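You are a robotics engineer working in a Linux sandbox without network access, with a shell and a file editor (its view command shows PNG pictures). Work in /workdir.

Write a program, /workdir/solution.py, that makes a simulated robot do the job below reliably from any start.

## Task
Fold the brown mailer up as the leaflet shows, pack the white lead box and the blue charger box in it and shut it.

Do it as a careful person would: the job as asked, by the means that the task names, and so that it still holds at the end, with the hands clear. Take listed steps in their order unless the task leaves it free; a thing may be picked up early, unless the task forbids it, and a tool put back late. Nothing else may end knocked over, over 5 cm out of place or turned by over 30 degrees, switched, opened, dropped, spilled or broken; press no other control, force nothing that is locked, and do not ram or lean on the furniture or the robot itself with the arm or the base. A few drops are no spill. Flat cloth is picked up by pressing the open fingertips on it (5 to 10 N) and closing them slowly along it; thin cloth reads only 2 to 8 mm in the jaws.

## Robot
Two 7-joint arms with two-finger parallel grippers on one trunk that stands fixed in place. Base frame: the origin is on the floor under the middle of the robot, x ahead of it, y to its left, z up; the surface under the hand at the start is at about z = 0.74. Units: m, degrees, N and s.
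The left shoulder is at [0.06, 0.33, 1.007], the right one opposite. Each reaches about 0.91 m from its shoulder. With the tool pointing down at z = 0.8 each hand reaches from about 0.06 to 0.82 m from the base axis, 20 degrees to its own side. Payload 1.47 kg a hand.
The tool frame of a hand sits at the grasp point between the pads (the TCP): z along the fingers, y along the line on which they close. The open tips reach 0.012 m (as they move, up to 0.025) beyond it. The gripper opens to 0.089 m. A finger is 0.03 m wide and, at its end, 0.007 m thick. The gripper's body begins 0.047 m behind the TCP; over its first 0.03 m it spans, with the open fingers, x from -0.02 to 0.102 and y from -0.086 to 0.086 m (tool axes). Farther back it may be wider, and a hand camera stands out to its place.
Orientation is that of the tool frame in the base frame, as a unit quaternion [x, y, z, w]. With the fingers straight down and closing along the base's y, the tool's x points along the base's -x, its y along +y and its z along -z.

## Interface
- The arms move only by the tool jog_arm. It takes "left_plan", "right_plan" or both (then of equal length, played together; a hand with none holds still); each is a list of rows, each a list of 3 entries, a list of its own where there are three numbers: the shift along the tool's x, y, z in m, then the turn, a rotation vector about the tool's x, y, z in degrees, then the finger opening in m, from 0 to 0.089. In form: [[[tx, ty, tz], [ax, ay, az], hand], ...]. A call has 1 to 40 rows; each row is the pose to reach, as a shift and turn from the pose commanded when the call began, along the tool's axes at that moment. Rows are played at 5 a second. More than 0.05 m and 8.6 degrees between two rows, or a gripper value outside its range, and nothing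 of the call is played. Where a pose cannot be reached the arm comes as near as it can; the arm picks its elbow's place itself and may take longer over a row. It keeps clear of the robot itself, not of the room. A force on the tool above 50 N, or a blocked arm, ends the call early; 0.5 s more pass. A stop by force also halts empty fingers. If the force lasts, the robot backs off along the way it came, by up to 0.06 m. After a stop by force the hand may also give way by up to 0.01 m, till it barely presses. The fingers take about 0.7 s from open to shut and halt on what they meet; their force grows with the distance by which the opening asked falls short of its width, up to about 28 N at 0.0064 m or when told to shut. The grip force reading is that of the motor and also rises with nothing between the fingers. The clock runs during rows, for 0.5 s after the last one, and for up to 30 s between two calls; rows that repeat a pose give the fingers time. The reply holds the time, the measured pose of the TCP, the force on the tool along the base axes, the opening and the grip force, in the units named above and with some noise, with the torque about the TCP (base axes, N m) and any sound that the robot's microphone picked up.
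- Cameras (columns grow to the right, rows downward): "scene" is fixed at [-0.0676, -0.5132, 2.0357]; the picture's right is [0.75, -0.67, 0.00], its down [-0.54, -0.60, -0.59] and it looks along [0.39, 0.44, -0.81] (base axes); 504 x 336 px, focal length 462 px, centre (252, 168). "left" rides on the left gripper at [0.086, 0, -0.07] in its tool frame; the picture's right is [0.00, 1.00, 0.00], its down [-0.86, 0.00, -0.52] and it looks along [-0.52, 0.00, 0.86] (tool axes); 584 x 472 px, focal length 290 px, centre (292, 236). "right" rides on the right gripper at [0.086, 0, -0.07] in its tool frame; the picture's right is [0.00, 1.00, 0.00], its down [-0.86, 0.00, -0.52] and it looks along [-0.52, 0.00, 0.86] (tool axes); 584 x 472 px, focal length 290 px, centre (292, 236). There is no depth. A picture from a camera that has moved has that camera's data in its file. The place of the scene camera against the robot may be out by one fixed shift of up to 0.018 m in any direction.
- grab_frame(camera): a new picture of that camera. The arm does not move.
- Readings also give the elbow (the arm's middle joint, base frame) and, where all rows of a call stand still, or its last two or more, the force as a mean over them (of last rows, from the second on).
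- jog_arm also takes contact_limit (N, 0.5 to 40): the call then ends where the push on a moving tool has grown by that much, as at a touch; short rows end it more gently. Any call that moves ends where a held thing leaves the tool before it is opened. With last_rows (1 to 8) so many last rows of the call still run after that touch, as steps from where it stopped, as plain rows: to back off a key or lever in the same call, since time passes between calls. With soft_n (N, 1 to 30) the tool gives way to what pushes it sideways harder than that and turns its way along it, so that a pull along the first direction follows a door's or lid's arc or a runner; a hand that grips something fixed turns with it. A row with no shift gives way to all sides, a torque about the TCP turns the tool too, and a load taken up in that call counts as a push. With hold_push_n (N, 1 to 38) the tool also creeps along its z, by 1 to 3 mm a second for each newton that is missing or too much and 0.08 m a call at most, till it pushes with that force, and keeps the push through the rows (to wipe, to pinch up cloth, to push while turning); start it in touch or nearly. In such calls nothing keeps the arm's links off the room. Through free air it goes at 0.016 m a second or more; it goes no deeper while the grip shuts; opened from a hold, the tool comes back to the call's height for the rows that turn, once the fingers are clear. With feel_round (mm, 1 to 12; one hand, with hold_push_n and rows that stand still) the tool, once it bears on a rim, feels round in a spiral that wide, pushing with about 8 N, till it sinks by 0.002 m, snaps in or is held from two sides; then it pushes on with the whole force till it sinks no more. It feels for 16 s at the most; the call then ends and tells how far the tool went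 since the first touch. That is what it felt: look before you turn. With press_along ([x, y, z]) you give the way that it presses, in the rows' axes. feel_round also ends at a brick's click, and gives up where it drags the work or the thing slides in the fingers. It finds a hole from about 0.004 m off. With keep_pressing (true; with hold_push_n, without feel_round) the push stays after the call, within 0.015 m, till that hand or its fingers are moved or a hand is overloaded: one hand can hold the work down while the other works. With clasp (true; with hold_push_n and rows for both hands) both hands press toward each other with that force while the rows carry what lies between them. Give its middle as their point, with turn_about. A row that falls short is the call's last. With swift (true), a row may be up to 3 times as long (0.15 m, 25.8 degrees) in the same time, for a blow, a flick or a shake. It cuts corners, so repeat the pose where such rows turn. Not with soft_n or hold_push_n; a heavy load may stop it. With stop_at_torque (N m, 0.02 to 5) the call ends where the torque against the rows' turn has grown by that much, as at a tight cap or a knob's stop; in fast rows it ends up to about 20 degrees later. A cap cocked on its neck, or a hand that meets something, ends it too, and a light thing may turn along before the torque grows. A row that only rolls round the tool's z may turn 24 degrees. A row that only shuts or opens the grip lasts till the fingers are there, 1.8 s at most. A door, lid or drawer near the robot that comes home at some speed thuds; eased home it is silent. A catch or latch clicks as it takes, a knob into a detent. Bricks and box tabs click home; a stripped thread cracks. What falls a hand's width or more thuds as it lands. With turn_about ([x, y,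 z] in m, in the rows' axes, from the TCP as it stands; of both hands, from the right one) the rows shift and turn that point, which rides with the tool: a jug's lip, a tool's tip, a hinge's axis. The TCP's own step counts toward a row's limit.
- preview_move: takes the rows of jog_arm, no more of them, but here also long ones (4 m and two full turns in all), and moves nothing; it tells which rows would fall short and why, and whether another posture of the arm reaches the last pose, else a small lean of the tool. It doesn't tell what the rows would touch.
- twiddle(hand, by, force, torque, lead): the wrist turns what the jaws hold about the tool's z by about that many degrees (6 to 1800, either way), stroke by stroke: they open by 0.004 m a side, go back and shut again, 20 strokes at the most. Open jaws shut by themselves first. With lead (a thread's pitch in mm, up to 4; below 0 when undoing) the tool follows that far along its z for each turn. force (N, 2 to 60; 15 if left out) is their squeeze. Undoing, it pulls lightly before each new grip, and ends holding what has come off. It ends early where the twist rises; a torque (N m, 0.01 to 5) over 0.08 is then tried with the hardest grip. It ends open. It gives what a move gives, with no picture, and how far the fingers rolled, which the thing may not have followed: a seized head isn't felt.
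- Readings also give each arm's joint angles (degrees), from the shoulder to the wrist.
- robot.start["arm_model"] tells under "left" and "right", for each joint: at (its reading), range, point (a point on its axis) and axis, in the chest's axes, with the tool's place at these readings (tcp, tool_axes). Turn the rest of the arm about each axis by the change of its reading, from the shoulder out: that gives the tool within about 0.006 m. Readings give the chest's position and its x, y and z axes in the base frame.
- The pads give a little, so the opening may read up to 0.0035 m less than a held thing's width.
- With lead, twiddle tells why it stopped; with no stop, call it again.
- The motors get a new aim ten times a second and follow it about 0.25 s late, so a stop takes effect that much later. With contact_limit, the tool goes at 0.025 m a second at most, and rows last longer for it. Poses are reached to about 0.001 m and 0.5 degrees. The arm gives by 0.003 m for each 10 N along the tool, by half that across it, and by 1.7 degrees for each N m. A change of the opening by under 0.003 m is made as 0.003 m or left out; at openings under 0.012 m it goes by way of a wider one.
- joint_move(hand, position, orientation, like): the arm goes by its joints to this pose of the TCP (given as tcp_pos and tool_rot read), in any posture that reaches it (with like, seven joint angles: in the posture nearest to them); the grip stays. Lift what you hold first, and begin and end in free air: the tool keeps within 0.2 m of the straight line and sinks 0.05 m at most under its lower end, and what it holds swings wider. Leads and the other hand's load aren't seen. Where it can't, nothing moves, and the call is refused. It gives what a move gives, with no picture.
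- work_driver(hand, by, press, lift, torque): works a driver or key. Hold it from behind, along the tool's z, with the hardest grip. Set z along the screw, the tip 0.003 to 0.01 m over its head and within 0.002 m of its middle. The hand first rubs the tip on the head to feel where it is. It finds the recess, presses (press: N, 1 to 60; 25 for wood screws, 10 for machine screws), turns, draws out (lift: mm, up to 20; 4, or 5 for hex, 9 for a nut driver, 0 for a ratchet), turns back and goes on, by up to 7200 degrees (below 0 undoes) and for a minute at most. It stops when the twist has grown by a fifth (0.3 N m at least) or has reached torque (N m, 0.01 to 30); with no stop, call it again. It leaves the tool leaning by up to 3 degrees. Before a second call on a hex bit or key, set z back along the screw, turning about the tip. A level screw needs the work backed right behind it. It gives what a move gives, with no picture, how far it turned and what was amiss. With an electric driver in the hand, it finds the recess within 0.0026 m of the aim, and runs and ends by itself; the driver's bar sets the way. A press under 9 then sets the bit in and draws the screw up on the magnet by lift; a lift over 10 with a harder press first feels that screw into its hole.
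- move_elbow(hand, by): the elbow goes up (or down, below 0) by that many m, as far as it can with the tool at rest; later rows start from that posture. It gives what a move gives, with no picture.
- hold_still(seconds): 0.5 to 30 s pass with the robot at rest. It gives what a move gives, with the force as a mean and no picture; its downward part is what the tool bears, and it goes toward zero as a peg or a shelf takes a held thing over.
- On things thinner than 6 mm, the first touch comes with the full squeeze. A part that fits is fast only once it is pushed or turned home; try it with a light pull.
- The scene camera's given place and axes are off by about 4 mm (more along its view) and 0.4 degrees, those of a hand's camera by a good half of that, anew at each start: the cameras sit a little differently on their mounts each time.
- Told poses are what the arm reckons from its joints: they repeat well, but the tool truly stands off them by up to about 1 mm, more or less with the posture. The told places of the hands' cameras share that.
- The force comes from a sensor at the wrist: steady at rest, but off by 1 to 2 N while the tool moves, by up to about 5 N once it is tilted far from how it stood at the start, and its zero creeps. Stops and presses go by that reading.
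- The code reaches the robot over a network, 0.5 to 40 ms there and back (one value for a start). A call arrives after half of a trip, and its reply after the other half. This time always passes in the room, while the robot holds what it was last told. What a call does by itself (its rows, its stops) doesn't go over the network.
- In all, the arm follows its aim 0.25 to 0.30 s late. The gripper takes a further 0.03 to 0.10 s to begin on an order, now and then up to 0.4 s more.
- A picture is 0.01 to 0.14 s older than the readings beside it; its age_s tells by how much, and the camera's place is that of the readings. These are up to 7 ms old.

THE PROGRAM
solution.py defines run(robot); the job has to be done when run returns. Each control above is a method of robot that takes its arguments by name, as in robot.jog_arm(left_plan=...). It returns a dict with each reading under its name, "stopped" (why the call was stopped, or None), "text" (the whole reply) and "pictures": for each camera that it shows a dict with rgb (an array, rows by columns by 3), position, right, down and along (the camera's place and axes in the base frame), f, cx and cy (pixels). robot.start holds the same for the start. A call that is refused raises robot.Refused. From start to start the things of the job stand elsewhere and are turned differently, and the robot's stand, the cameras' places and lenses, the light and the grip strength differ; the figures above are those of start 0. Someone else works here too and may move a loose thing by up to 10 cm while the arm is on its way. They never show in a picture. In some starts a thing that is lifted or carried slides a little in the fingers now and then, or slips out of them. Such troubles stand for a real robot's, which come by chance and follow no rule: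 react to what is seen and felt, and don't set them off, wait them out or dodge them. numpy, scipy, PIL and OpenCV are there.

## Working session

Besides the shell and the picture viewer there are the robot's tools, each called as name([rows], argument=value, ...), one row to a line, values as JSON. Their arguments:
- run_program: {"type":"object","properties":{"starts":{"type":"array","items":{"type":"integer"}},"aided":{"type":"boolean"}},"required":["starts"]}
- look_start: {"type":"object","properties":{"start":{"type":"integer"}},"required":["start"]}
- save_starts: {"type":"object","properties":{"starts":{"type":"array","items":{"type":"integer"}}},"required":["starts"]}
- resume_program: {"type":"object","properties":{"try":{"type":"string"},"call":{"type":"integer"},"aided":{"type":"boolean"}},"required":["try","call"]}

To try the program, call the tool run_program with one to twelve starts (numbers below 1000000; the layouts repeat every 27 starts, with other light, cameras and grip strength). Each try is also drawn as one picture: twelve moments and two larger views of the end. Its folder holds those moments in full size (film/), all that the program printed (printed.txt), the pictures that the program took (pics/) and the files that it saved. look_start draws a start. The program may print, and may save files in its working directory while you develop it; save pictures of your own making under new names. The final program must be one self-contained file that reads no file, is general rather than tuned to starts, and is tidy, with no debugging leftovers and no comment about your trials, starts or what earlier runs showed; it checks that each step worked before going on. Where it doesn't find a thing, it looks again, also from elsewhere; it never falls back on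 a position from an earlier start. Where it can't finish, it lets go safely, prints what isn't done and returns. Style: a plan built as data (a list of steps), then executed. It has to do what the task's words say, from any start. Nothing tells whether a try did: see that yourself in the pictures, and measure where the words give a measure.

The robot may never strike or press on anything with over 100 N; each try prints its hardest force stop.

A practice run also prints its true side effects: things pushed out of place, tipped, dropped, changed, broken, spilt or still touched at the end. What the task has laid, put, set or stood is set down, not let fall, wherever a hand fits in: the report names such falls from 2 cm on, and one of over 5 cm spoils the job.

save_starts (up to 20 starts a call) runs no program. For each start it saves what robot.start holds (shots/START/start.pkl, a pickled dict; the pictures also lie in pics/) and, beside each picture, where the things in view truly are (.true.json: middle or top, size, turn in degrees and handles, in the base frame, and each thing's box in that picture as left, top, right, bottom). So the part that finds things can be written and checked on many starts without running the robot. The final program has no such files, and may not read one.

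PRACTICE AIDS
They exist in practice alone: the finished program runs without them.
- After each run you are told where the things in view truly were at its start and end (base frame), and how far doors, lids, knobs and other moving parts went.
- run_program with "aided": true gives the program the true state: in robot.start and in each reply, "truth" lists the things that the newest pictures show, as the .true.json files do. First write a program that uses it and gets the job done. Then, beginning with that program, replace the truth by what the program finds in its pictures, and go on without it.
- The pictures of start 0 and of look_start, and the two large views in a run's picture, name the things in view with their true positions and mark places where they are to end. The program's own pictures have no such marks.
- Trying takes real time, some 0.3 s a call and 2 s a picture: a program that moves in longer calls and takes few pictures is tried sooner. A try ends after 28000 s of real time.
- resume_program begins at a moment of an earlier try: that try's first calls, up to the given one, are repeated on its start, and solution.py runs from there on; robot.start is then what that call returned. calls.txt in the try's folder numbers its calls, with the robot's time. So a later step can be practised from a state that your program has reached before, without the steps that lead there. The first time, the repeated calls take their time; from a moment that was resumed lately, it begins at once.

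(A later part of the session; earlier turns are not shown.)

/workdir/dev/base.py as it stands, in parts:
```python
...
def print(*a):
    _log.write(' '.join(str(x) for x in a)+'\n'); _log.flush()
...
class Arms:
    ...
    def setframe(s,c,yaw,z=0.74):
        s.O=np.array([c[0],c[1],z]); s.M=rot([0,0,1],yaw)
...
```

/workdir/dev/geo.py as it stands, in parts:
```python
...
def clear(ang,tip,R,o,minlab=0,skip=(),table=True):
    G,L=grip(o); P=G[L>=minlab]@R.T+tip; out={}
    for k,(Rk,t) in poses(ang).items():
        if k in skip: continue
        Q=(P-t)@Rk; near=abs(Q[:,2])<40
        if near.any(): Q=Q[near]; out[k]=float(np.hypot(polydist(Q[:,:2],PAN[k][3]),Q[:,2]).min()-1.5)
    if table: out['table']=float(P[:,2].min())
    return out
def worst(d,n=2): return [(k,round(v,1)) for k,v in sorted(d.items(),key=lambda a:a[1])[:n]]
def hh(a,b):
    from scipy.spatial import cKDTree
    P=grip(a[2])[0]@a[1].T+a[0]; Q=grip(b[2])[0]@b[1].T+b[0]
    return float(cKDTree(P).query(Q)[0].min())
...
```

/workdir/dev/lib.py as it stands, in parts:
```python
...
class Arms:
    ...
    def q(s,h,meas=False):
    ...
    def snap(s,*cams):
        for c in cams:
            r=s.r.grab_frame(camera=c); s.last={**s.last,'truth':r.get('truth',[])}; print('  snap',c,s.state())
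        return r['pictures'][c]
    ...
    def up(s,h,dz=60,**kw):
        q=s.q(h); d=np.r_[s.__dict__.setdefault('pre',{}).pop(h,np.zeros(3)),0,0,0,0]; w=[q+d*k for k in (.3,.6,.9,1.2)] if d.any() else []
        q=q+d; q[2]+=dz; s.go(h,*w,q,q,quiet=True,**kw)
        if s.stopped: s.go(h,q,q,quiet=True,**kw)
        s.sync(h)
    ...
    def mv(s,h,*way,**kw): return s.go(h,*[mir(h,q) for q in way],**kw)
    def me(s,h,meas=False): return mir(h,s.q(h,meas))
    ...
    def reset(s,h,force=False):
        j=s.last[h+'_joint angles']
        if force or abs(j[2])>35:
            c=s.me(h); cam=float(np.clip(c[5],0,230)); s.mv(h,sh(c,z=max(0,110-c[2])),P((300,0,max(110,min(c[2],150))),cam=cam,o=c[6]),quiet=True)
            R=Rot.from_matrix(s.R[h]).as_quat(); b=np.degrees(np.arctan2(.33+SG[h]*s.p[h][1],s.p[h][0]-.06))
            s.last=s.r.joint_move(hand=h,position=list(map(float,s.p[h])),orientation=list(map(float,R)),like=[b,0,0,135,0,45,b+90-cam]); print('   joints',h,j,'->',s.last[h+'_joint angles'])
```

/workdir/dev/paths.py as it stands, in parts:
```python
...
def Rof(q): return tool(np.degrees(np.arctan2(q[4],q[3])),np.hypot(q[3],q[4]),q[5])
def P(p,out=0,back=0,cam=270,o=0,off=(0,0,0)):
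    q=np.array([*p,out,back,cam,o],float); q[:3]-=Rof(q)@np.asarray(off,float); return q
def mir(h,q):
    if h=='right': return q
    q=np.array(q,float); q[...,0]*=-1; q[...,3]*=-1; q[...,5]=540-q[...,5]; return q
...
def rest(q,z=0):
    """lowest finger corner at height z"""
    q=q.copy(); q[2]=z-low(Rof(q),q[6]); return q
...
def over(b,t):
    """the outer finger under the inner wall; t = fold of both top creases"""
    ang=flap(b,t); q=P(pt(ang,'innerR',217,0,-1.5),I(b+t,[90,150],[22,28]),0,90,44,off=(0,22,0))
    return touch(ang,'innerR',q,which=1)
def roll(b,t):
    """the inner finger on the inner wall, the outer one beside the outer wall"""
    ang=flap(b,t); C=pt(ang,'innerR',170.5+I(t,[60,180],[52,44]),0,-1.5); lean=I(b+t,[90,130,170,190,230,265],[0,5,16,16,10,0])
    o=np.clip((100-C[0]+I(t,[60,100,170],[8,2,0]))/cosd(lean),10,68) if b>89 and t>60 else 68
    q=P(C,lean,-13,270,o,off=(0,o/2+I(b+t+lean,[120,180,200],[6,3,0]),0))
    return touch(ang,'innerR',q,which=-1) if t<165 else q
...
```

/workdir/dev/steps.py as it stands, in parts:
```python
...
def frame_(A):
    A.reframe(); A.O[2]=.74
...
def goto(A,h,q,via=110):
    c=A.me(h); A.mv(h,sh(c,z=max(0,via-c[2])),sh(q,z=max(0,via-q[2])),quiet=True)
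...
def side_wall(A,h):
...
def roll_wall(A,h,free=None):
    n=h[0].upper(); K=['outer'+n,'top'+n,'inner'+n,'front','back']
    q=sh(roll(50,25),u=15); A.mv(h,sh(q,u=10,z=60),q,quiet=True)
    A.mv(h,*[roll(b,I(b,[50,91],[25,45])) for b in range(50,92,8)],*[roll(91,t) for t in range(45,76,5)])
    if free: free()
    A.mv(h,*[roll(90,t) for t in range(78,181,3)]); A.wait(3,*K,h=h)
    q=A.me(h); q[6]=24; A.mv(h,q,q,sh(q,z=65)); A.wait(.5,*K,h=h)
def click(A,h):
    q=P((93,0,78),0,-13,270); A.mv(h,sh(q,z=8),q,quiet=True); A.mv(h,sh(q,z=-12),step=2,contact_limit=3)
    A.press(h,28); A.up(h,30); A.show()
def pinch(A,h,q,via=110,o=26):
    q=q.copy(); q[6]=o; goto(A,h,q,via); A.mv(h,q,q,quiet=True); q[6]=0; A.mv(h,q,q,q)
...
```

```bash
cd /workdir/dev; cat lib.py steps.py ex.py t1.py L
```

```text
import numpy as np, cv2, os, json, pickle
from scipy.spatial.transform import Rotation as Rot
from geo import *
from paths import *
np.set_printoptions(precision=1,suppress=True,linewidth=200)
H=('left','right'); SG={'left':-1,'right':1}; OTHER={'left':'right','right':'left'}
_log=open('log.txt','a')
def print(*a):
    _log.write(' '.join(str(x) for x in a)+'\n'); _log.flush()
SHORT={'front wall':'front','back wall':'back','lid':'lid','tuck flap':'tuck'}
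for s_,n_ in (('left','L'),('right','R')):
    for a_,b_ in (('front ear','fear'),('back ear','bear'),('outer wall','outer'),('wall top','top'),('inner wall','inner'),('lid wing','wing')): SHORT[s_+' '+a_]=b_+n_
# a grip pose: [u,v,z (mm, middle of the tips), lean toward u, lean toward v, camera azimuth, opening mm]
def Rof(q):
    return tool(np.degrees(np.arctan2(q[4],q[3])),np.hypot(q[3],q[4]),q[5])
def at(h,p,out=0,back=0,cam=270,o=0,off=(0,0,0),mirror=True):
    """pose given for the right side and mirrored for the left; off: tool point put at p"""
    q=np.array([*p,out,back,cam,o],float); q[:3]-=Rof(q)@np.asarray(off,float)
    if h=='left': q[0]*=-1; q[3]*=-1; q[5]=540-q[5]
    return q
class Arms:
    def __init__(s,robot):
        s.r=robot; s.last=robot.start; s.p={}; s.R={}; s.o={}; s.ang={}
        for h in H:
            s.sync(h); o=robot.start[h+'_opening']*1000; s.o[h]=0 if o<2 else min(89,o)
        s.setframe([0,0],-90)
    def sync(s,h):
        s.p[h]=np.array(s.last[h+'_tcp_pos']); s.R[h]=Rot.from_quat(s.last[h+'_tool_rot']).as_matrix()
    def setframe(s,c,yaw,z=0.74):
        s.O=np.array([c[0],c[1],z]); s.M=rot([0,0,1],yaw); s.yaw=yaw
    def q(s,h,meas=False):
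        p,R,o=s.p[h],s.R[h],s.o[h]
        if meas: p=np.array(s.last[h+'_tcp_pos']); R=Rot.from_quat(s.last[h+'_tool_rot']).as_matrix()
        tip=s.M.T@(p+R[:,2]*tiplen(o/1000)-s.O)*1000; Rm=s.M.T@R; up=-Rm[:,2]
        lean=np.degrees(np.arccos(np.clip(up[2],-1,1))); az=np.arctan2(up[1],up[0])
        x=rot([-np.sin(az),np.cos(az),0],-lean)@Rm[:,0]; cam=np.degrees(np.arctan2(x[1],x[0]))
        guess=(410+(s.last['left_joint angles'][6]) if h=='left' else 130-s.last['right_joint angles'][6])-(s.yaw+90)
        cam+=360*round((guess-cam)/360)
        return np.array([*tip,lean*np.cos(az),lean*np.sin(az),cam,o])
    def tcp(s,q):
        R=s.M@Rof(q); return s.O+s.M@q[:3]/1000-R[:,2]*tiplen(q[6]/1000),R
    def F(s,h): return s.M.T@s.last[h+'_contact_force']
    def go(s,h,*way,**kw): return s.play(**{h:list(way)},**kw)
    def play(s,left=None,right=None,step=35,astep=7.5,quiet=False,**kw):
        ways={h:w for h,w in (('left',left),('right',right)) if w is not None}
        n=max(len(w) for w in ways.values())
        cur={h:s.q(h) for h in ways}; rows={h:[] for h in ways}
        for i in range(n):
            nxt={h:np.asarray(w[min(i,len(w)-1)],float) for h,w in ways.items()}; m=1
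            for h in ways:
                d=nxt[h]-cur[h]; m=max(m,int(np.ceil(np.linalg.norm(d[:3])/step-1e-3)),int(np.ceil(np.linalg.norm(d[3:6])/astep-1e-3)))
            for h in ways: rows[h]+=[cur[h]+(nxt[h]-cur[h])*k/m for k in range(1,m+1)]
            cur=nxt
        N=len(next(iter(rows.values()))); s.stopped=False
        a=0; again=0
        while a<N:
            args={}
            for h in rows:
                args[h+'_plan']=[[list(map(float,s.R[h].T@(p-s.p[h]))),list(map(float,Rot.from_matrix(s.R[h].T@R).as_rotvec(degrees=True))),float(np.clip(q[6]/1000,0,.089))] for q in rows[h][a:a+40] for p,R in [s.tcp(q)]]
            s.last=s.r.jog_arm(**args,**kw)
            for h in rows: q=rows[h][a:a+40][-1]; s.p[h],s.R[h]=s.tcp(q); s.o[h]=q[6]
            odd=[l for l in s.last['text'].split('\n') if not l.startswith(('left_','right_','time','chest','left joints','right joints','truth','stops so far'))]
            msg=''
            for h in rows:
                msg+=f" {h[0]}{s.q(h,True)[:3]} e{s.q(h,True)[:3]-s.q(h)[:3]} F{s.F(h)} o{s.last[h+'_opening']*1000:.0f} j{[round(s.last[h+'_joint angles'][i]) for i in (0,1,2,6)]}"
            for h in H:
                if h not in rows and np.linalg.norm(s.F(h))>2: msg+=f" |{h[0]} F{s.F(h).round()}"
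            odd=[l[:170] for l in odd if 'changed by as much' not in l]
            if not quiet or odd: print('t%.0f'%s.last['time'],msg,'touch' if s.last['stopped'] else '',odd or '',s.state())
            short=any('reach' in l for l in odd)
            for h in rows:
                if s.last['stopped'] or short or 'hold_push_n' in kw or np.linalg.norm(s.F(h))<1.2: s.sync(h)
            if s.last['stopped'] and 'held thing left' in s.last['text'] and again<5:
                import re
                again+=1; a+=max(0,int(re.search(r'stopped in row (\d+)',s.last['text'])[1])-2); continue
            a+=40
            if s.last['stopped'] or short:
                s.stopped=True
                if short: raise RuntimeError('short')
                break
        return s.last
    def things(s): return {t['name'].replace('brown mailer ',''):t for t in s.last.get('truth',[])}
    def state(s):
        T=s.things(); s.ang.update({SHORT[k]:t['now'] for k,t in T.items() if 'now' in t}); m=T.get('brown mailer')
        r=' '.join('%s=%.0f'%(SHORT[k],t['now']) for k,t in T.items() if 'now' in t and abs(t['now']-s.__dict__.setdefault('said',{}).get(k,0))>1.5)
        s.said.update({k:t['now'] for k,t in T.items() if 'now' in t and abs(t['now']-s.said.get(k,0))>1.5}) if T else 0
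        if m:
            d=(s.M.T@(m['centre']-s.O)*1000)[:2].round(); dy=round((m['yaw']-s.yaw+180)%360-180)
            if abs(d).max()>1 or dy or m['tilt']: r+=f" MOVED {d} {dy} tilt{m['tilt']}"
        return r
    def snap(s,*cams):
        for c in cams:
            r=s.r.grab_frame(camera=c); s.last={**s.last,'truth':r.get('truth',[])}; print('  snap',c,s.state())
        return r['pictures'][c]
    def reframe(s):
        m=s.things()['brown mailer']; s.setframe(m['centre'],m['yaw']); print('frame',m['centre'],m['yaw'])
    def home(s,*hs):
        D=frame([0,0,-1],x=[1,0,0])
        for h in hs or sorted(H,key=lambda h:SG[h]*s.p[h][1]):
            p=[.42,-SG[h]*.33,1.0]
            s.last=s.r.joint_move(hand=h,position=p,orientation=list(map(float,Rot.from_matrix(D).as_quat())),like=[0,-15,0,125,0,60,0]); s.p[h],s.R[h]=np.array(p),D
    def down(s,h,q,lim=2.5):
        """lower the pose q (lowest point at z=0 of the table) until it touches; returns the height"""
        q=q.copy(); z=-low(Rof(q),q[6]); q[2]=z+10; s.go(h,q,quiet=True); q[2]=z-4
        s.go(h,q,contact_limit=lim,step=2,quiet=True); return s.q(h)[2]-z
    def press(s,h,n,want=(0,0)):
        """want: sideways force to put on the card"""
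        kw=dict(hold_push_n=n,keep_pressing=True,press_along=list(s.R[h].T@[0,0,-1.]))
        d=s.M.T@(np.array([.06,-SG[h]*.33,0])-s.p[h]*[1,1,0]); d=unit(d)[:2]*n*.27+.6*np.array(want); q=s.q(h); d0=d
        s.go(h,*[q+np.r_[d*np.clip((t-4)/4,0,1),0,0,0,0,0] for t in range(1,11)],**kw)
        d=.55*(s.F(h)[:2]+want)
        if np.linalg.norm(d)>1.7: q=s.q(h)+np.r_[d,0,0,0,0,0]; s.go(h,q,q,q,**kw); d0=d0+d
        s.__dict__.setdefault('pre',{})[h]=np.r_[-d0,n*.4]
    def up(s,h,dz=60,**kw):
        q=s.q(h); d=np.r_[s.__dict__.setdefault('pre',{}).pop(h,np.zeros(3)),0,0,0,0]; w=[q+d*k for k in (.3,.6,.9,1.2)] if d.any() else []
        q=q+d; q[2]+=dz; s.go(h,*w,q,q,quiet=True,**kw)
        if s.stopped: s.go(h,q,q,quiet=True,**kw)
        s.sync(h)
    def wait(s,t,*keys,h='right'):
        s.last=s.r.hold_still(seconds=t); s.state(); print('  wait',t,s.F(h),*[f'{k}={s.ang.get(k)}' for k in keys])
    def mv(s,h,*way,**kw): return s.go(h,*[mir(h,q) for q in way],**kw)
    def me(s,h,meas=False): return mir(h,s.q(h,meas))
    def show(s): s.state(); print('   ANG',' '.join('%s=%.0f'%i for i in s.ang.items() if abs(i[1])>.5))
    def reset(s,h,force=False):
        j=s.last[h+'_joint angles']
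        if force or abs(j[2])>35:
            c=s.me(h); cam=float(np.clip(c[5],0,230)); s.mv(h,sh(c,z=max(0,110-c[2])),P((300,0,max(110,min(c[2],150))),cam=cam,o=c[6]),quiet=True)
            R=Rot.from_matrix(s.R[h]).as_quat(); b=np.degrees(np.arctan2(.33+SG[h]*s.p[h][1],s.p[h][0]-.06))
            s.last=s.r.joint_move(hand=h,position=list(map(float,s.p[h])),orientation=list(map(float,R)),like=[b,0,0,135,0,45,b+90-cam]); print('   joints',h,j,'->',s.last[h+'_joint angles'])
from lib import *
def frame_(A):
    A.reframe(); A.O[2]=.74
def drag(A,c1,yaw1):
    frame_(A); c0=A.O[:2].copy(); y0=A.yaw; c1=np.array(c1)
    n=int(max(np.linalg.norm(c1-c0)/.008,abs(yaw1-y0)/3))+2
    Q={h:mir(h,P((135,0,0),cam=180)) for h in H}
    A.play(**{h:[sh(Q[h],z=40),sh(Q[h],z=10)] for h in H},quiet=True)
    Q={h:sh(Q[h],z=-2) for h in H}
    A.play(**{h:[Q[h]] for h in H},step=2)
    W={h:[] for h in H}; O,M=A.O,A.M
    for t in (1-np.cos(np.linspace(0,np.pi,n+1)[1:]))/2:
        d=M.T@np.r_[(c1-c0)*t,0]*1000; a=(yaw1-y0)*t; Rz=rot([0,0,1],a)
        for h in H: q=Q[h]; W[h].append(np.r_[Rz@q[:3]+d,(Rz@[*q[3:5],0])[:2],q[5]+a,0])
    A.play(**W); A.setframe(c1,yaw1)
    A.play(**{h:[sh(A.q(h),z=50)] for h in H},quiet=True); frame_(A)
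def hold(A,h,q,n=30,want=(0,0),via=110):
    c=A.me(h); A.mv(h,sh(c,z=max(0,via-c[2])),rest(q,via),rest(q,30),quiet=True); z=A.down(h,mir(h,q)); A.press(h,n,want); frame_(A)
def goto(A,h,q,via=110):
    c=A.me(h); A.mv(h,sh(c,z=max(0,via-c[2])),sh(q,z=max(0,via-q[2])),quiet=True)
def push(A,h,d,n): return dict(hold_push_n=n,press_along=list(A.R[h].T@A.M@np.array(d,float)))
def lift(A,h,path,E,n,b0,b1,via=110,d=3):
    q=path(0,-8); goto(A,h,q,via); z=A.down(h,mir(h,q)); z=max(z,-2)
    A.mv(h,rest(q,z-.5),quiet=True); q=rest(path(0,2.5),z-1.2); A.mv(h,q,step=2); kw=push(A,h,-E.n*[SG[h],1,1],n)
    A.mv(h,*[q]*8,**kw)
    e=A.me(h)-path(0); e[3:]=0; print('floor %.1f edge'%z,e[:3])
    A.mv(h,*[path(x)+e for x in np.arange(b0,0,-d)[::-1]],**push(A,h,-E.n*[SG[h],1,1],n))
    e=A.me(h)-path(b0); e[3:]=0; print('  off',e[:3])
    A.mv(h,*[path(b)+e*I(b,[b0,b0+30],[1,0]) for b in np.arange(b1,b0+1,-4)[::-1]])
def front_wall(A):
    h='right'; hold(A,'left',P((0,35,0),25,10,150),want=(0,-3))
    lift(A,h,front,FRONT,8,39,134,via=60); A.wait(5,'front')
    A.mv(h,*[front(b) for b in (120,105,90,78)],quiet=True); q=sh(front(78),v=-10); q[6]=50; A.mv(h,q,sh(q,z=40)); A.wait(.5,'front')
def back_wall(A):
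    h='right'; A.up('left',100); hold(A,'left',P((40,-5,0),20,0,180),25)
    A.reset(h); lift(A,h,back,WING,8,39,86,d=1); A.wait(4,'back','lid')
    A.mv(h,*[back(b,0,66,14) for b in range(80,25,-6)],quiet=True); A.wait(.5,'back','lid')
    if A.ang['back']<20: raise RuntimeError
    A.up('left',100); hold(A,'left',P((205,0,0),10,0,0,70),20)
    A.mv(h,*[back(b,0,66,14) for b in range(30,143,4)]); A.wait(5,'back','lid')
    A.mv(h,*[back(b,0,66) for b in range(136,65,-6)],quiet=True); A.mv(h,sh(A.me(h),u=60,z=30)); A.wait(.5,'back','lid')

BASE=P((40,0,0),18,0,0)
def ears(A,h,amax=155):
    for k in ('bearR','fearR'):
        n=k[:-1]+h[0].upper(); q=ear(k,-15)
        if k=='bearR': goto(A,h,sh(q,u=70),150); A.mv(h,sh(q,u=70),q,quiet=True)
        else: goto(A,h,q); A.mv(h,q,quiet=True)
        A.mv(h,*[ear(k,a) for a in np.linspace(0,amax,17)]); A.wait(5,n,'front','back',h=h)
        A.mv(h,*[ear(k,a) for a in np.linspace(amax,70,8)],sh(ear(k,70),u=15),quiet=True); A.wait(.5,n,'front','back',h=h)
def pin(A,h):
    q=P((100,0,78),0,0,0,89); goto(A,h,q,175); A.mv(h,q,q,quiet=True); A.mv(h,sh(q,z=-16),step=2,contact_limit=3); z=A.me(h)[2]
    f=lambda t:P((100,0,z-I(t,[0,3,10,14,20],[0,6,10,14,20])),0,-I(t,[10,20],[0,3]),0,I(t,[3,20],[89,30]))
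    for t0 in (0,10,14,17): A.mv(h,*[f(t) for t in range(t0+1,{0:10,10:14,14:17,17:20}[t0]+1)])
    A.wait(1,'front','back','lid',h=h)
def clamp(A,h):
    q=P((98,1,22),0,-7,270,26); goto(A,h,q,110); A.mv(h,q,q,quiet=True); q[6]=0; A.mv(h,q,q,q); A.show()
def side_wall(A,h):
    n=h[0].upper(); K=['outer'+n,'top'+n,'inner'+n,'fear'+n,'bear'+n]
    lift(A,h,side,SIDE,7,27,55,d=2); A.wait(3,*K,h=h)
    A.mv(h,*[side(b) for b in range(50,19,-5)],side(20,-8),side(20,-8,16)); A.wait(.5,*K,h=h)
    A.mv(h,*[side(b,0,16) for b in range(20,66,5)]); A.show()
    A.mv(h,*[over(b,I(b,[0,45],[60,40])) for b in range(5,50,5)])
    A.mv(h,*[over(b,40) for b in range(50,92,5)])
    A.mv(h,*[over(92,t) for t in range(40,56,5)])
    A.wait(5,*K,h=h)
    A.mv(h,*[over(I(t,[30,55],[55,92]),t) for t in range(55,29,-4)],sh(over(55,30),u=20,z=5),sh(over(55,30),u=20,z=50)); A.wait(1,*K,h=h)
def roll_wall(A,h,free=None):
    n=h[0].upper(); K=['outer'+n,'top'+n,'inner'+n,'front','back']
    q=sh(roll(50,25),u=15); A.mv(h,sh(q,u=10,z=60),q,quiet=True)
    A.mv(h,*[roll(b,I(b,[50,91],[25,45])) for b in range(50,92,8)],*[roll(91,t) for t in range(45,76,5)])
    if free: free()
    A.mv(h,*[roll(90,t) for t in range(78,181,3)]); A.wait(3,*K,h=h)
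    q=A.me(h); q[6]=24; A.mv(h,q,q,sh(q,z=65)); A.wait(.5,*K,h=h)
def click(A,h):
    q=P((93,0,78),0,-13,270); A.mv(h,sh(q,z=8),q,quiet=True); A.mv(h,sh(q,z=-12),step=2,contact_limit=3)
    A.press(h,28); A.up(h,30); A.show()
def pinch(A,h,q,via=110,o=26):
    q=q.copy(); q[6]=o; goto(A,h,q,via); A.mv(h,q,q,quiet=True); q[6]=0; A.mv(h,q,q,q)
def unpinch(A,h,o=26,dz=70):
    q=A.me(h); q[6]=o; A.mv(h,q,q,q,sh(q,z=dz),quiet=True)
def wings(A,h,amax=165):
    n='wing'+h[0].upper(); q=wing(-18); c=A.me(h); A.mv(h,sh(c,z=max(0,130-c[2])),P((200,0,140),cam=225),sh(q,u=60),q,quiet=True)
    for a0,a1 in ((-10,45),(45,90),(90,135),(135,amax)): A.mv(h,*[wing(a,I(a,[0,20,60,100,130],[0,8,8,0,-8])) for a in np.linspace(a0,a1,7)[1:]])
    A.wait(5,n,'lid',h=h)
    A.mv(h,*[wing(a) for a in np.linspace(amax-10,70,8)],sh(wing(70),u=40),quiet=True); A.wait(.5,n,'lid',h=h)
from steps import *
def run(robot):
    A=Arms(robot); A.snap('scene'); h='right'; n='R'; K=['outer'+n,'top'+n,'inner'+n,'front','back','fear'+n,'bear'+n]
    A.o['left']=14; A.setframe([.424,.016],-89)
    A.up('left',100); A.mv('left',sh(A.me('left'),u=180)); A.up(h,90); A.reset(h,1)
    q=P((50,-10,95),-10,0,180); A.mv(h,sh(q,z=50),q); A.snap(h)
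    q=P((92,0,80),0,-3,0); A.mv(h,sh(A.me(h),z=40),sh(q,z=50),q); A.mv(h,sh(q,z=-15),step=2,contact_limit=3); 
    for n in (10,20,30,38):
        q=A.me(h); r=A.mv(h,*[q]*10,**push(A,h,[0,0,-1],n)); A.wait(.5,*K)
    A.up(h,20); A.wait(1,*K)
    q=P((50,-10,95),-10,0,180); A.mv(h,sh(A.me(h),z=40),sh(q,z=50),q); A.snap(h); A.show()
from paths import *
np.set_printoptions(precision=1,suppress=True,linewidth=200)
B={'front':88,'back':88,'fearR':90,'bearR':90,'fearL':90,'bearL':90,'lid':0,'outerR':90,'topR':90,'innerR':90,'outerL':90,'topL':90,'innerL':90}
def H(q): return (q[:3],Rof(q),q[6])
def rep(n,ang,q,o): print(n,q,worst(clear({**B,**ang},*H(q)),3),round(hh(H(q),H(mir('left',o)))))
hold=P((25,-3,3),10,-4,0)
rep('hold',{},hold,over(92,55)); rep('hold',{},hold,roll(91,90))
rep('fp',{'wingR':90},FPINCH+[0,0,0,0,0,0,26],wing(160))
for a in (-18,0,45,90,135,160): rep(a,{'wingR':max(a,0)},wing(a),FPINCH)
rep('click',{},P((93,0,71),0,-13,270),hold)
#!/bin/bash
d=$(ls -dt /workdir/runs/*/ | head -1); echo $d; cat $d/log.txt
```

View /workdir/start0/pics/000_scene.png

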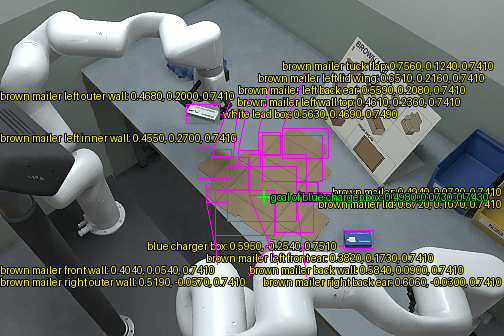

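```bash
cd /workdir; ls runs/051_start0 runs/051_start0/* | head -40; cat runs/051_start0/log.txt | cut -c1-220 | tail -30; tail -15 runs/051_start0/calls.txt | cut -c1-150; ls shots shots/0 shots/0/pics; cat dev/mont.py dev/ortho.py dev/kin.py
```

```text
runs/051_start0/calls.txt
runs/051_start0/film.png
runs/051_start0/log.txt
runs/051_start0/printed.txt
runs/051_start0/solution.py

runs/051_start0:
calls.txt
film.png
log.txt
printed.txt
solution.py
  snap scene innerR=108 outerR=90 topR=71 fearR=90 fearL=86 bearL=86 front=83 back=83 MOVED [-16. 424.] 1 tilt0
t421  l[-274.6   -1.8  119.7] e[ 0.3 -0.7 -0.8] F[-0.1  0.6 -0.5] o14 j[26, -21, -20, -164]   lid=2
   joints right [109.8, -14.3, -72.2, 139.9, -34.7, 38.7, -117.6] -> [10.4, -10.8, -3.4, 144.3, -0.6, 46.8, -133.7]
t430  r[49.3 -9.5 95.1] e[-0.7  0.5  0.1] F[-0.2  0.   0.4] o0 j[25, 13, 19, -39]   
  snap right bearR=90
t436  r[92.8 -0.  80.5] e[ 0.8 -0.   0.5] F[-0.1  0.3  0.5] o0 j[24, 4, 12, 128]   
t439  r[92.3 -0.1 70.1] e[ 0.3 -0.1  5.1] F[-0.1  0.   1. ] o0 j[24, 6, 12, 128] touch  
t441  r[91.5  0.3 68.9] e[-0.8  0.4 -1.2] F[ 1.  -2.9  9.5] o0 j[24, 6, 12, 128]   topR=78 innerR=101
  wait 0.5 [ 1.  -2.4  8.8] outerR=90.0 topR=79.8 innerR=99.5 front=83.5 back=83.5 fearR=89.6 bearR=89.6
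t445  r[90.5  0.3 68.2] e[-1.  -0.  -0.7] F[ 4.4 -7.3 19.8] o0 j[24, 6, 12, 128]  ['heard: click, click'] topR=86 innerR=94
  wait 0.5 [ 4.1 -7.1 19.5] outerR=90.4 topR=87.2 innerR=92.4 front=86.0 back=85.6 fearR=90.7 bearR=90.9
t448  r[90.5  0.6 67.4] e[ 0.   0.4 -0.8] F[  5.  -11.5  30. ] o0 j[24, 6, 12, 128]   topR=91 innerR=88
  wait 0.5 [  5.1 -11.3  29.8] outerR=90.4 topR=91.4 innerR=88.4 front=86.5 back=86.2 fearR=90.7 bearR=90.7
t452  r[90.3  0.9 67.2] e[-0.2  0.2 -0.2] F[  7.2 -14.9  38.1] o0 j[24, 6, 12, 129]   topR=94 innerR=86
  wait 0.5 [  7.2 -14.8  38. ] outerR=90.5 topR=93.7 innerR=86.1 front=86.8 back=86.6 fearR=90.7 bearR=90.7
  wait 1 [ 0.1 -0.1  0. ] outerR=89.6 topR=93.2 innerR=86.2 front=87.5 back=87.4 fearR=89.5 bearR=89.5
t462  r[ 46.7  -6.1 103.9] e[-3.3  3.9  8.9] F[ 1.2 -2.2 15.8] o0 j[22, 11, 22, -39]   front=90 lid=41 tuck=6 back=84 MOVED [  4. -40.] 60 tilt22
  snap right  MOVED [  4. -40.] 60 tilt22
   ANG innerR=87 outerR=90 topR=92 fearR=90 fearL=86 bearL=86 outerL=-1 front=90 back=84 lid=41 tuck=6 wingR=-1 bearR=90
191 430.1 s grab_frame
192 436.5 s jog_arm
193 438.6 s jog_arm
194 441.1 s jog_arm
195 442.1 s hold_still
196 444.7 s jog_arm
197 445.7 s hold_still
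198 448.3 s jog_arm
199 449.3 s hold_still
200 451.9 s jog_arm
201 452.9 s hold_still
202 453.9 s jog_arm
203 455.4 s hold_still
204 461.8 s jog_arm
205 461.8 s grab_frame
shots:
0
1
10
11
12
13
2
3
4
5
6
7
8
9

shots/0:
pics
start.pkl

shots/0/pics:
000_left.json
000_left.png
000_left.true.json
000_right.json
000_right.png
000_right.true.json
000_scene.json
000_scene.png
000_scene.true.json
import sys,cv2,numpy as np
def mont(files,out,cols=3,scale=1.0):
    ims=[cv2.imread(f) if isinstance(f,str) else f for f in files]
    h=max(i.shape[0] for i in ims);w=max(i.shape[1] for i in ims)
    rows=(len(ims)+cols-1)//cols
    M=np.zeros((rows*h,cols*w,3),np.uint8)
    for k,i in enumerate(ims):
        M[(k//cols)*h:(k//cols)*h+i.shape[0],(k%cols)*w:(k%cols)*w+i.shape[1]]=i
    if scale!=1: M=cv2.resize(M,None,fx=scale,fy=scale,interpolation=cv2.INTER_AREA if scale<1 else cv2.INTER_CUBIC)
    cv2.imwrite(out,M)
if __name__=='__main__':
    mont(sys.argv[4:],sys.argv[1],int(sys.argv[2]),float(sys.argv[3]))
import cv2,json,numpy as np
def load(f):
    im=cv2.imread(f); c=json.load(open(f.replace('.png','.json'))); c['bgr']=im; return c
def proj(c,P):
    d=P-np.array(c['position']); z=d@np.array(c['along'])
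    return c['cx']+c['f']*(d@np.array(c['right']))/z, c['cy']+c['f']*(d@np.array(c['down']))/z
def ortho(c,ctr,yaw,z,ur=(-.26,.26),vr=(-.15,.32),s=3000):
    u=np.array([np.cos(np.radians(yaw)),np.sin(np.radians(yaw)),0]); v=np.cross([0,0,1],u)
    U,V=np.meshgrid(np.arange(ur[0],ur[1],1/s),np.arange(vr[1],vr[0],-1/s))
    P=np.array([ctr[0],ctr[1],z])+U[...,None]*u+V[...,None]*v
    x,y=proj(c,P)
    return cv2.remap(c['bgr'],x.astype('f4')-.5,y.astype('f4')-.5,cv2.INTER_CUBIC)
import numpy as np,pickle
from scipy.spatial.transform import Rotation as Rot
from scipy.optimize import least_squares
class Kin:
    def __init__(s,start,h):
        m=start['arm_model'][h]; s.q0=np.array(m['at']); s.rng=np.array(m['range']); s.pt=np.array(m['point']); s.ax=np.array(m['axis']); s.ax/=np.linalg.norm(s.ax,axis=1)[:,None]
        s.tcp=np.array(m['tcp']); s.R0=np.array(m['tool_axes']).T; s.c=np.array(start['chest position'])
    def fk(s,q,all=False):
        R=np.eye(3); t=np.zeros(3); pts=[];axs=[]
        for i in range(7):
            pts.append(R@s.pt[i]+t+s.c); axs.append(R@s.ax[i])
            Ri=Rot.from_rotvec(s.ax[i]*np.radians(q[i]-s.q0[i])).as_matrix()
            t=t+R@(s.pt[i]-Ri@s.pt[i]); R=R@Ri
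        if all: return R@s.tcp+t+s.c,R@s.R0,np.array(pts),np.array(axs)
        return R@s.tcp+t+s.c,R@s.R0
    def ik(s,p,R,q,n=60,w=0.0,qref=None):
        q=np.array(q,float)
        for _ in range(n):
            pp,RR,pts,axs=s.fk(q,True)
            e=np.r_[p-pp,0.3*Rot.from_matrix(R@RR.T).as_rotvec()]
            if np.linalg.norm(e)<1e-4 and _>5: break
            J=np.vstack([np.cross(axs,pp-pts).T,0.3*axs.T])
            Jp=J.T@np.linalg.inv(J@J.T+1e-4*np.eye(6))
            dq=Jp@e
            if qref is not None: dq+=(np.eye(7)-Jp@J)@np.radians(qref-q)*w
            dq*=min(1,0.3/max(1e-9,np.abs(dq).max()))
            q=np.clip(q+np.degrees(dq),s.rng[:,0]+2,s.rng[:,1]-2)
        return q,np.linalg.norm(e)
```

```bash
cd /workdir/dev; cat > t1.py <<'E'
from paths import *
np.set_printoptions(precision=1,suppress=True,linewidth=200)
B={'front':88,'back':88,'fearR':90,'bearR':90,'fearL':90,'bearL':90,'lid':0,'outerR':90,'topR':90,'innerR':90,'outerL':90,'topL':90,'innerL':90}
def H(q): return (q[:3],Rof(q),q[6])
def rep(n,ang,q,o): print(n,q,worst(clear({**B,**ang},*H(q)),3),round(hh(H(q),H(mir('left',o)))))
for hold in (P((40,0,3),18,0,0),P((35,0,3),15,0,0),P((94,0,45),0,-13,270,30),P((94,0,45),10,-13,270,30)):
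  rep('hold',{},hold,over(92,55)); rep('hold',{},hold,roll(91,90)); rep('hold',{},hold,roll(91,130))
E
python3 t1.py
cat > ex.py <<'E'
from steps import *
def run(robot):
    A=Arms(robot); A.snap('scene'); A.o['left']=14; A.setframe([.424,.016],-89)
    A.up('right',60); A.reset('right')
    pinch(A,'right',P((94,0,45),5,-13,270),130,34); frame_(A)
    A.reset('left',1)
    side_wall(A,'left'); roll_wall(A,'left'); click(A,'left'); A.snap('scene')
E
```

```text
hold [40.  0.  3. 18.  0.  0.  0.] [('table', -1.6), ('base', -1.2), ('innerR', 2.0)] 26
hold [40.  0.  3. 18.  0.  0.  0.] [('table', -1.6), ('base', -1.2), ('innerR', 2.0)] 43
hold [40.  0.  3. 18.  0.  0.  0.] [('table', -1.6), ('base', -1.2), ('innerR', 2.0)] 35
hold [35.  0.  3. 15.  0.  0.  0.] [('base', -1.4), ('table', -0.9), ('front', 9.4)] 16
hold [35.  0.  3. 15.  0.  0.  0.] [('base', -1.4), ('table', -0.9), ('front', 9.4)] 31
hold [35.  0.  3. 15.  0.  0.  0.] [('base', -1.4), ('table', -0.9), ('front', 9.4)] 24
hold [ 94.   0.  45.   0. -13. 270.  30.] [('outerR', 9.5), ('topR', 9.5), ('innerR', 10.5)] 38
hold [ 94.   0.  45.   0. -13. 270.  30.] [('outerR', 9.5), ('topR', 9.5), ('innerR', 10.5)] 57
hold [ 94.   0.  45.   0. -13. 270.  30.] [('outerR', 9.5), ('topR', 9.5), ('innerR', 10.5)] 47
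hold [ 94.   0.  45.  10. -13. 270.  30.] [('innerR', 6.5), ('topR', 6.5), ('outerR', 9.0)] 50
hold [ 94.   0.  45.  10. -13. 270.  30.] [('innerR', 6.5), ('topR', 6.5), ('outerR', 9.0)] 64
hold [ 94.   0.  45.  10. -13. 270.  30.] [('innerR', 6.5), ('topR', 6.5), ('outerR', 9.0)] 59
```

resume_program(try="051_start0", call=203, aided=true)

```text
start 0: the program crashed; ended at 462 s after 6 calls; force stops 0; side effects: mailer right dust is still touched; picture: runs/052_start0/film.png
truly, at the start (base frame, m): brown mailer middle [0.494, 0.072, 0.741], turned -79.0 degrees; white lead box middle [0.563, 0.469, 0.749], turned 119.0 degrees; brown mailer inside top [0.498, 0.073, 0.743], turned -79.0 degrees; blue charger box middle [0.595, -0.254, 0.751], turned 138.0 degrees; brown mailer left inner wall middle [0.455, 0.27, 0.741], turned to 0.0 degrees (shut 90.0, open 0.0); brown mailer left wall top middle [0.461, 0.236, 0.741], turned to 0.0 degrees (shut 90.0, open 0.0); brown mailer left outer wall middle [0.468, 0.2, 0.741], turned to -0.0 degrees (shut 90.0, open 0.0); brown mailer left back ear middle [0.559, 0.208, 0.741], turned to 0.0 degrees (shut 90.0, open 0.0); brown mailer left front ear middle [0.382, 0.173, 0.741], turned to -0.0 degrees (shut 90.0, open 0.0); brown mailer left lid wing middle [0.651, 0.216, 0.741], turned to 0.0 degrees (shut 90.0, open 0.0); brown mailer back wall middle [0.584, 0.09, 0.741], turned to -0.0 degrees (shut 90.0, open 0.0); brown mailer front wall middle [0.404, 0.054, 0.741], turned to 0.0 degrees (shut 90.0, open 0.0); brown mailer lid middle [0.672, 0.107, 0.741], turned to -0.0 degrees (shut 90.0, open 0.0); brown mailer tuck flap middle [0.756, 0.124, 0.741], turned to -0.0 degrees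 (shut 90.0, open 0.0); brown mailer right back ear middle [0.606, -0.03, 0.741], turned to 0.0 degrees (shut 90.0, open 0.0); brown mailer right outer wall middle [0.519, -0.057, 0.741], turned to -0.0 degrees (shut 90.0, open 0.0)
truly, at the end (base frame, m): brown mailer middle [0.252, -0.073, 0.746], turned 5.0 degrees; white lead box middle [0.563, 0.469, 0.749], turned 119.0 degrees; blue charger box middle [0.595, -0.254, 0.751], turned 138.0 degrees; brown mailer right lid wing middle [0.366, -0.056, 0.832], turned to -6.9 degrees (shut 90.0, open 0.0); brown mailer right wall top middle [0.35, -0.064, 0.806], turned to 95.7 degrees (shut 90.0, open 0.0); brown mailer right outer wall middle [0.352, -0.063, 0.774], turned to 89.6 degrees (shut 90.0, open 0.0); brown mailer right front ear middle [0.351, -0.098, 0.774], turned to 89.5 degrees (shut 90.0, open 0.0); brown mailer right inner wall middle [0.345, -0.064, 0.774], turned to 84.7 degrees (shut 90.0, open 0.0); brown mailer right back ear middle [0.345, -0.032, 0.772], turned to 89.5 degrees (shut 90.0, open 0.0); brown mailer left inner wall middle [0.051, -0.092, 0.755], turned to 0.1 degrees (shut 90.0, open 0.0); brown mailer lid middle [0.256, -0.067, 0.835], turned to 64.4 degrees (shut 90.0, open 0.0); brown mailer front wall middle [0.259, -0.133, 0.778], turned to 87.7 degrees (shut 90.0, open 0.0); brown mailer left wall top middle [0.086, -0.088, 0.753], turned to 0.2 degrees (shut 90.0, open 0.0); brown mailer left lid wing middle [0.145, -0.078, 0.84], turned to 0.0 degrees (shut 90.0, open 0.0); brown mailer tuck flap middle [0.265, -0.145, 0.87], turned to 1.3 degrees (shut 90.0, open 0.0); brown mailer back wall middle [0.248, -0.015, 0.779], turned to 91.2 degrees (shut 90.0, open 0.0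)
truly, parts that move: brown mailer left inner wall turns from 90 (shut) to 0 (open) degrees: 0 at the start, 0 to 0.1 on the way, 0.1 at the end; brown mailer left wall top turns from 90 (shut) to 0 (open) degrees: 0 at the start, -0.1 to 0.2 on the way, 0.2 at the end; brown mailer left outer wall turns from 90 (shut) to 0 (open) degrees: -0 at the start, -0 to 0.7 on the way, 0 at the end; brown mailer left back ear turns from 90 (shut) to 0 (open) degrees: 0 at the start, -0.8 to 144.9 on the way, 83.6 at the end; brown mailer left front ear turns from 90 (shut) to 0 (open) degrees: -0 at the start, -0 to 148.9 on the way, 86.3 at the end; brown mailer left lid wing turns from 90 (shut) to 0 (open) degrees: 0 at the start, 0 to 0 on the way, 0 at the end; brown mailer back wall turns from 90 (shut) to 0 (open) degrees: -0 at the start, -0 to 91.2 on the way, 91.2 at the end; brown mailer front wall turns from 90 (shut) to 0 (open) degrees: 0 at the start, 0 to 131.6 on the way, 87.7 at the end
Traceback (most recent call last):
  File "/workdir/dev/ex.py", line 6, in run
    A.reset('left',1)
    ~~~~~~~^^^^^^^^^^
  File "/workdir/dev/lib.py", line 127, in reset
    c=s.me(h); cam=float(np.clip(c[5],0,230)); s.mv(h,sh(c,z=max(0,110-c[2])),P((300,0,max(110,min(c[2],150))),cam=cam,o=c[6]),quiet=True)
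                                               ~~~~^^^^^^^^^^^^^^^^^^^^^^^^^^^^^^^^^^^^^^^^^^^^^^^^^^^^^^^^^^^^^^^^^^^^^^^^^^^^^^^^^^^^^^^
  File "/workdir/dev/lib.py", line 121, in mv
    def mv(s,h,*way,**kw): return s.go(h,*[mir(h,q) for q in way],**kw)
                                  ~~~~^^^^^^^^^^^^^^^^^^^^^^^^^^^^^^^^^
  File "/workdir/dev/lib.py", line 43, in go
    def go(s,h,*way,**kw): return s.play(**{h:list(way)},**kw)
                                  ~~~~~~^^^^^^^^^^^^^^^^^^^^^^
  File "/workdir/dev/lib.py", line 79, in play
    if short: raise RuntimeError('short')
              ^^^^^^^^^^^^^^^^^^^^^^^^^^^
RuntimeError: short
```

```bash
cd /workdir; dev/L | cut -c1-220
```

```text
/workdir/runs/052_start0/
  snap scene topR=93 innerR=86 outerR=90 fearR=90 bearR=90 lid=2 front=88 back=88 MOVED [-11. 426.] 1 tilt0
t457  r[93.2  2.  47.2] e[-0.8  2.   2.2] F[-0.1  1.1  5.2] o0 j[34, 4, 1, -137]   wingR=-6 topR=96 innerR=85 lid=64 back=91 fearL=86 bearL=84 MOVED [  86. -174.] 94 tilt3
frame [0.252, -0.073, 0.746] 5.0
t462  l[-282.1   12.5  120.4] e[17.9 12.5  0.1] F[ 0.7  0.1 -0.5] o14 j[58, -3, 44, 50] |r F[1. 0. 5.]  ["left hand out of reach, approached as far as the arm can: row 19 (row 19: the arm would meet the robot's body; sho
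```

```bash
cd /workdir/dev; python3 - <<'E'
s=open('steps.py').read()
s=s.replace('''    c=A.me(h); A.mv(h,sh(c,z=max(0,via-c[2])),sh(q,z=max(0,via-q[2])),quiet=True)
''','''    c=A.me(h); w=[sh(c,z=max(0,via-c[2]))]
    if min(c[5],q[5])<170 and abs(c[5]-q[5])>25 and max(c[5],q[5])>20: w+=[P((max(290,c[0]),0,via),cam=c[5],o=c[6]),P((290,0,via),cam=q[5],o=q[6])]
    A.mv(h,*w,sh(q,z=max(0,via-q[2])),quiet=True)
''')
s=s.replace('''    c=A.me(h); A.mv(h,sh(c,z=max(0,via-c[2])),rest(q,via),rest(q,30),quiet=True); z''','''    goto(A,h,rest(q,via),via); A.mv(h,rest(q,30),quiet=True); z''')
open('steps.py','w').write(s)
E
```

```text
(no output)
```

resume_program(try="051_start0", call=203, aided=true)

```text
start 0: the program ran to its end; ended at 541 s after 39 calls; force stops 0; side effects: mailer right side is still touched; mailer right inner is still touched; picture: runs/053_start0/film.png
truly, at the start (base frame, m): brown mailer middle [0.494, 0.072, 0.741], turned -79.0 degrees; white lead box middle [0.563, 0.469, 0.749], turned 119.0 degrees; brown mailer inside top [0.498, 0.073, 0.743], turned -79.0 degrees; blue charger box middle [0.595, -0.254, 0.751], turned 138.0 degrees; brown mailer left inner wall middle [0.455, 0.27, 0.741], turned to 0.0 degrees (shut 90.0, open 0.0); brown mailer left wall top middle [0.461, 0.236, 0.741], turned to 0.0 degrees (shut 90.0, open 0.0); brown mailer left outer wall middle [0.468, 0.2, 0.741], turned to -0.0 degrees (shut 90.0, open 0.0); brown mailer left back ear middle [0.559, 0.208, 0.741], turned to 0.0 degrees (shut 90.0, open 0.0); brown mailer left front ear middle [0.382, 0.173, 0.741], turned to -0.0 degrees (shut 90.0, open 0.0); brown mailer left lid wing middle [0.651, 0.216, 0.741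], turned to 0.0 degrees (shut 90.0, open 0.0); brown mailer back wall middle [0.584, 0.09, 0.741], turned to -0.0 degrees (shut 90.0, open 0.0); brown mailer front wall middle [0.404, 0.054, 0.741], turned to 0.0 degrees (shut 90.0, open 0.0); brown mailer lid middle [0.672, 0.107, 0.741], turned to -0.0 degrees (shut 90.0, open 0.0); brown mailer tuck flap middle [0.756, 0.124, 0.741], turned to -0.0 degrees (shut 90.0, open 0.0); brown mailer right back ear middle [0.606, -0.03, 0.741], turned to 0.0 degrees (shut 90.0, open 0.0); brown mailer right outer wall middle [0.519, -0.057, 0.741], turned to -0.0 degrees (shut 90.0, open 0.0)
truly, at the end (base frame, m): brown mailer middle [0.425, 0.016, 0.746], turned -88.0 degrees; white lead box middle [0.563, 0.469, 0.749], turned 119.0 degrees; brown mailer inside top [0.429, 0.016, 0.748], turned -88.0 degrees; blue charger box middle [0.595, -0.254, 0.751], turned 138.0 degrees; brown mailer right wall top middle [0.429, -0.082, 0.807], turned to 91.3 degrees (shut 90.0, open 0.0); brown mailer right inner wall middle [0.428, -0.078, 0.775], turned to 89.1 degrees (shut 90.0, open 0.0); brown mailer right outer wall middle [0.429, -0.084, 0.774], turned to 89.6 degrees (shut 90.0, open 0.0); brown mailer left wall top middle [0.423, 0.108, 0.816], turned to 88.0 degrees (shut 90.0, open 0.0); brown mailer right front ear middle [0.395, -0.082, 0.773], turned to 89.5 degrees (shut 90.0, open 0.0); brown mailer left lid wing middle [0.481, 0.123, 0.874], turned to 0.0 degrees (shut 90.0, open 0.0); brown mailer left outer wall middle [0.422, 0.113, 0.783], turned to 89.6 degrees (shut 90.0, open 0.0); brown mailer left inner wall middle [0.423, 0.105, 0.784], turned to 91.4 degrees (shut 90.0, open 0.0); brown mailer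 left front ear middle [0.389, 0.108, 0.782], turned to 89.5 degrees (shut 90.0, open 0.0); brown mailer left back ear middle [0.456, 0.11, 0.782], turned to 89.5 degrees (shut 90.0, open 0.0); brown mailer right lid wing middle [0.489, -0.099, 0.864], turned to -0.8 degrees (shut 90.0, open 0.0); brown mailer front wall middle [0.366, 0.012, 0.778], turned to 88.9 degrees (shut 90.0, open 0.0)
truly, parts that move: brown mailer left inner wall turns from 90 (shut) to 0 (open) degrees: 0 at the start, -0.9 to 103.8 on the way, 91.4 at the end; brown mailer left wall top turns from 90 (shut) to 0 (open) degrees: 0 at the start, -1.1 to 88 on the way, 88 at the end; brown mailer left outer wall turns from 90 (shut) to 0 (open) degrees: -0 at the start, -7.6 to 90.4 on the way, 89.6 at the end; brown mailer left back ear turns from 90 (shut) to 0 (open) degrees: 0 at the start, 0 to 90 on the way, 89.5 at the end; brown mailer left front ear turns from 90 (shut) to 0 (open) degrees: -0 at the start, -0 to 90 on the way, 89.5 at the end; brown mailer left lid wing turns from 90 (shut) to 0 (open) degrees: 0 at the start, 0 to 0 on the way, 0 at the end; brown mailer back wall turns from 90 (shut) to 0 (open) degrees: -0 at the start, -0 to 88.8 on the way, 88.8 at the end; brown mailer front wall turns from 90 (shut) to 0 (open) degrees: 0 at the start, 0 to 88.9 on the way, 88.9 at the end
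```

```bash
cd /workdir; dev/L | cut -c1-220
```

```text
/workdir/runs/053_start0/
  snap scene topR=93 innerR=86 outerR=90 lid=2 front=88 back=88 fearL=86 bearL=84 MOVED [-11. 426.] 1 tilt0
t459  r[94.   1.1 45.1] e[-0.   1.1  0.1] F[-0.  -0.3  0.2] o10 j[50, 5, -15, -140]    MOVED [-4.  1.] 0 tilt4
frame [0.425, 0.02, 0.75] -89.0
   joints left [24.5, -20.8, -18.6, 153.1, -11.0, 40.2, -164.3] -> [10.3, -14.6, -8.5, 146.5, -3.2, 48.2, -134.7]
t474  l[-211.6   -0.     3.5] e[-0.8 -0.   1. ] F[-3.3 -0.   5.2] o45 j[3, 6, 10, 1]   outerL=-7 MOVED [2. 1.] 0 tilt3
t477  l[-207.4    0.1    3.8] e[3.4 0.1 1.3] F[-7.   0.   6.1] o44 j[3, 6, 11, 3] |r F[ 3. -0.  1.]    MOVED [3. 1.] 0 tilt3
floor 0.2 edge [-5.9  0.1  0.3]
t478  l[-206.6   -1.8    6.8] e[ -5.4  -1.9 -30.8] F[-1.5  0.8 -0.1] o43 j[3, 5, 11, 2] touch ['stopped in row 5 (left hand): the held thing left the tool; the commanded pose is now the measured one'] outerL=-4 MOVED [ 4
t481  l[-198.3    1.2   38.7] e[2.9 1.1 1.2] F[-4.8  1.   0.5] o44 j[1, 0, 11, -11] |r F[ 5. -1.  2.]   innerL=8 topL=8 outerL=3 MOVED [8. 2.] 0 tilt1
  off [-8.8  1.2  1.4]
t483  l[-186.8    0.9   65.4] e[-0.3  0.8 -0.1] F[-4.3  0.9  0.8] o43 j[0, -3, 9, -22] |r F[ 5. -3.  4.]   innerL=15 topL=18 outerL=7 MOVED [8. 1.] 0 tilt1
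  wait 3 [-3.9  1.   0.8] outerL=6.3 topL=20.0 innerL=14.8 fearL=86.5 bearL=83.7
t489  l[-211.5   -0.5   13.7] e[ 2.7 -0.5 -1. ] F[ 0.1  0.6 -0.2] o42 j[1, 4, 11, -11]   innerL=1 topL=7 outerL=-2 MOVED [4. 1.] 0 tilt3
  wait 0.5 [ 0.1  0.6 -0.1] outerL=-1.7 topL=6.6 innerL=0.7 fearL=86.5 bearL=83.7
t492  l[-171.6    0.2   56.4] e[-0.9  0.2  0.5] F[-2.3  0.8 -0.1] o43 j[0, -2, 12, -21] |r F[ 3. -1.  1.]   innerL=12 topL=20 outerL=14 MOVED [6. 1.] 0 tilt2
   ANG topR=93 innerR=87 outerR=90 wingR=-1 lid=2 front=88 back=88 innerL=12 topL=20 fearL=86 bearL=84 outerL=14
t495  l[-131.4   -0.5  109.3] e[ 0.1 -0.5  0.3] F[-1.5  0.2 -0.7] o43 j[2, -8, 15, -9]   innerL=7 topL=15 outerL=45 MOVED [3. 1.] 0 tilt4
t497  l[-47.  -0. 120.] e[-0.8 -0.   0.6] F[-3.   0.7  0.5] o43 j[8, -4, 20, -3] |r F[ 3. -1.  0.]   innerL=11 topL=23 outerL=90 fearL=90 bearL=90 MOVED [4. 1.] 0 tilt4
t498  l[-34.2   0.4 109.2] e[-1.1  0.4  0.5] F[-2.1  0.6  1.4] o43 j[8, -1, 21, -7] |r F[ 2. -0.  0.]   topL=47 MOVED [5. 1.] 0 tilt3
  wait 5 [-1.7  0.8  1. ] outerL=90.4 topL=47.6 innerL=10.6 fearL=90.0 bearL=90.0
t506  l[-143.    -0.7  166.3] e[-0.6 -0.7 -0.1] F[ 0.2  0.3 -0.3] o42 j[1, -16, 12, -6]   innerL=2 topL=25 outerL=50 bearL=85 fearL=87 MOVED [4. 1.] 1 tilt3
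  wait 1 [ 0.   0.6 -0.3] outerL=50.2 topL=25.1 innerL=1.5 fearL=86.8 bearL=84.9
t518  l[-77.1   2.2  78.2] e[0.  1.1 0.3] F[-1.3  0.8  1.3] o67 j[35, -3, -2, -167] |r F[ 2. -1.  2.]   topL=69 innerL=11 outerL=90 fearL=90 bearL=90 MOVED [5. 1.] 1 tilt2
t526  l[-88.9   1.8  26.6] e[5.9 1.8 3.6] F[8.6 0.2 4.8] o18 j[35, 6, -4, -126] |r F[-10.  -0.   0.]   innerL=91 topL=79 MOVED [1. 2.] 0 tilt1
  wait 3 [5.6 0.6 1.5] outerL=89.8 topL=76.5 innerL=103.8 front=87.7 back=87.8
t532  l[-94.2   0.   87.9] e[ 0.5  0.  -0.1] F[ 0.   1.  -0.2] o24 j[36, -5, -2, -132]   topL=79 innerL=100 MOVED [4. 1.] 0 tilt3
  wait 0.5 [ 0.   0.6 -0.1] outerL=89.7 topL=79.0 innerL=100.2 front=87.7 back=87.8
t534  l[-93.    1.1  79.3] e[-0.   1.1  1.3] F[0.1 0.8 1.3] o0 j[35, -3, -3, -132]  ['heard: click, click'] topL=80 MOVED [4. 1.] 1 tilt2
t536  l[-93.2   1.   71.6] e[-0.2  1.   5.6] F[-0.4  0.5  1.6] o0 j[35, -2, -3, -132] |r F[ 0. -2.  1.] touch  innerR=89 MOVED [7. 1.] 1 tilt0
t538  l[-92.6   2.1  69.4] e[ 4.7  7.5 -2.2] F[-2.2  4.4 26.8] o0 j[35, -2, -3, -131]    MOVED [7. 1.] 1 tilt0
t539  l[-93.    2.1  69.3] e[ 0.8 -2.4 -0.1] F[-1.2 -0.8 28.4] o0 j[35, -2, -3, -132]    MOVED [7. 1.] 1 tilt0
   ANG topR=91 innerR=89 outerR=90 wingR=-1 lid=2 front=89 back=89 innerL=91 topL=88 fearL=90 bearL=90 outerL=90
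  snap scene  MOVED [ 4. -0.] 1 tilt3
```

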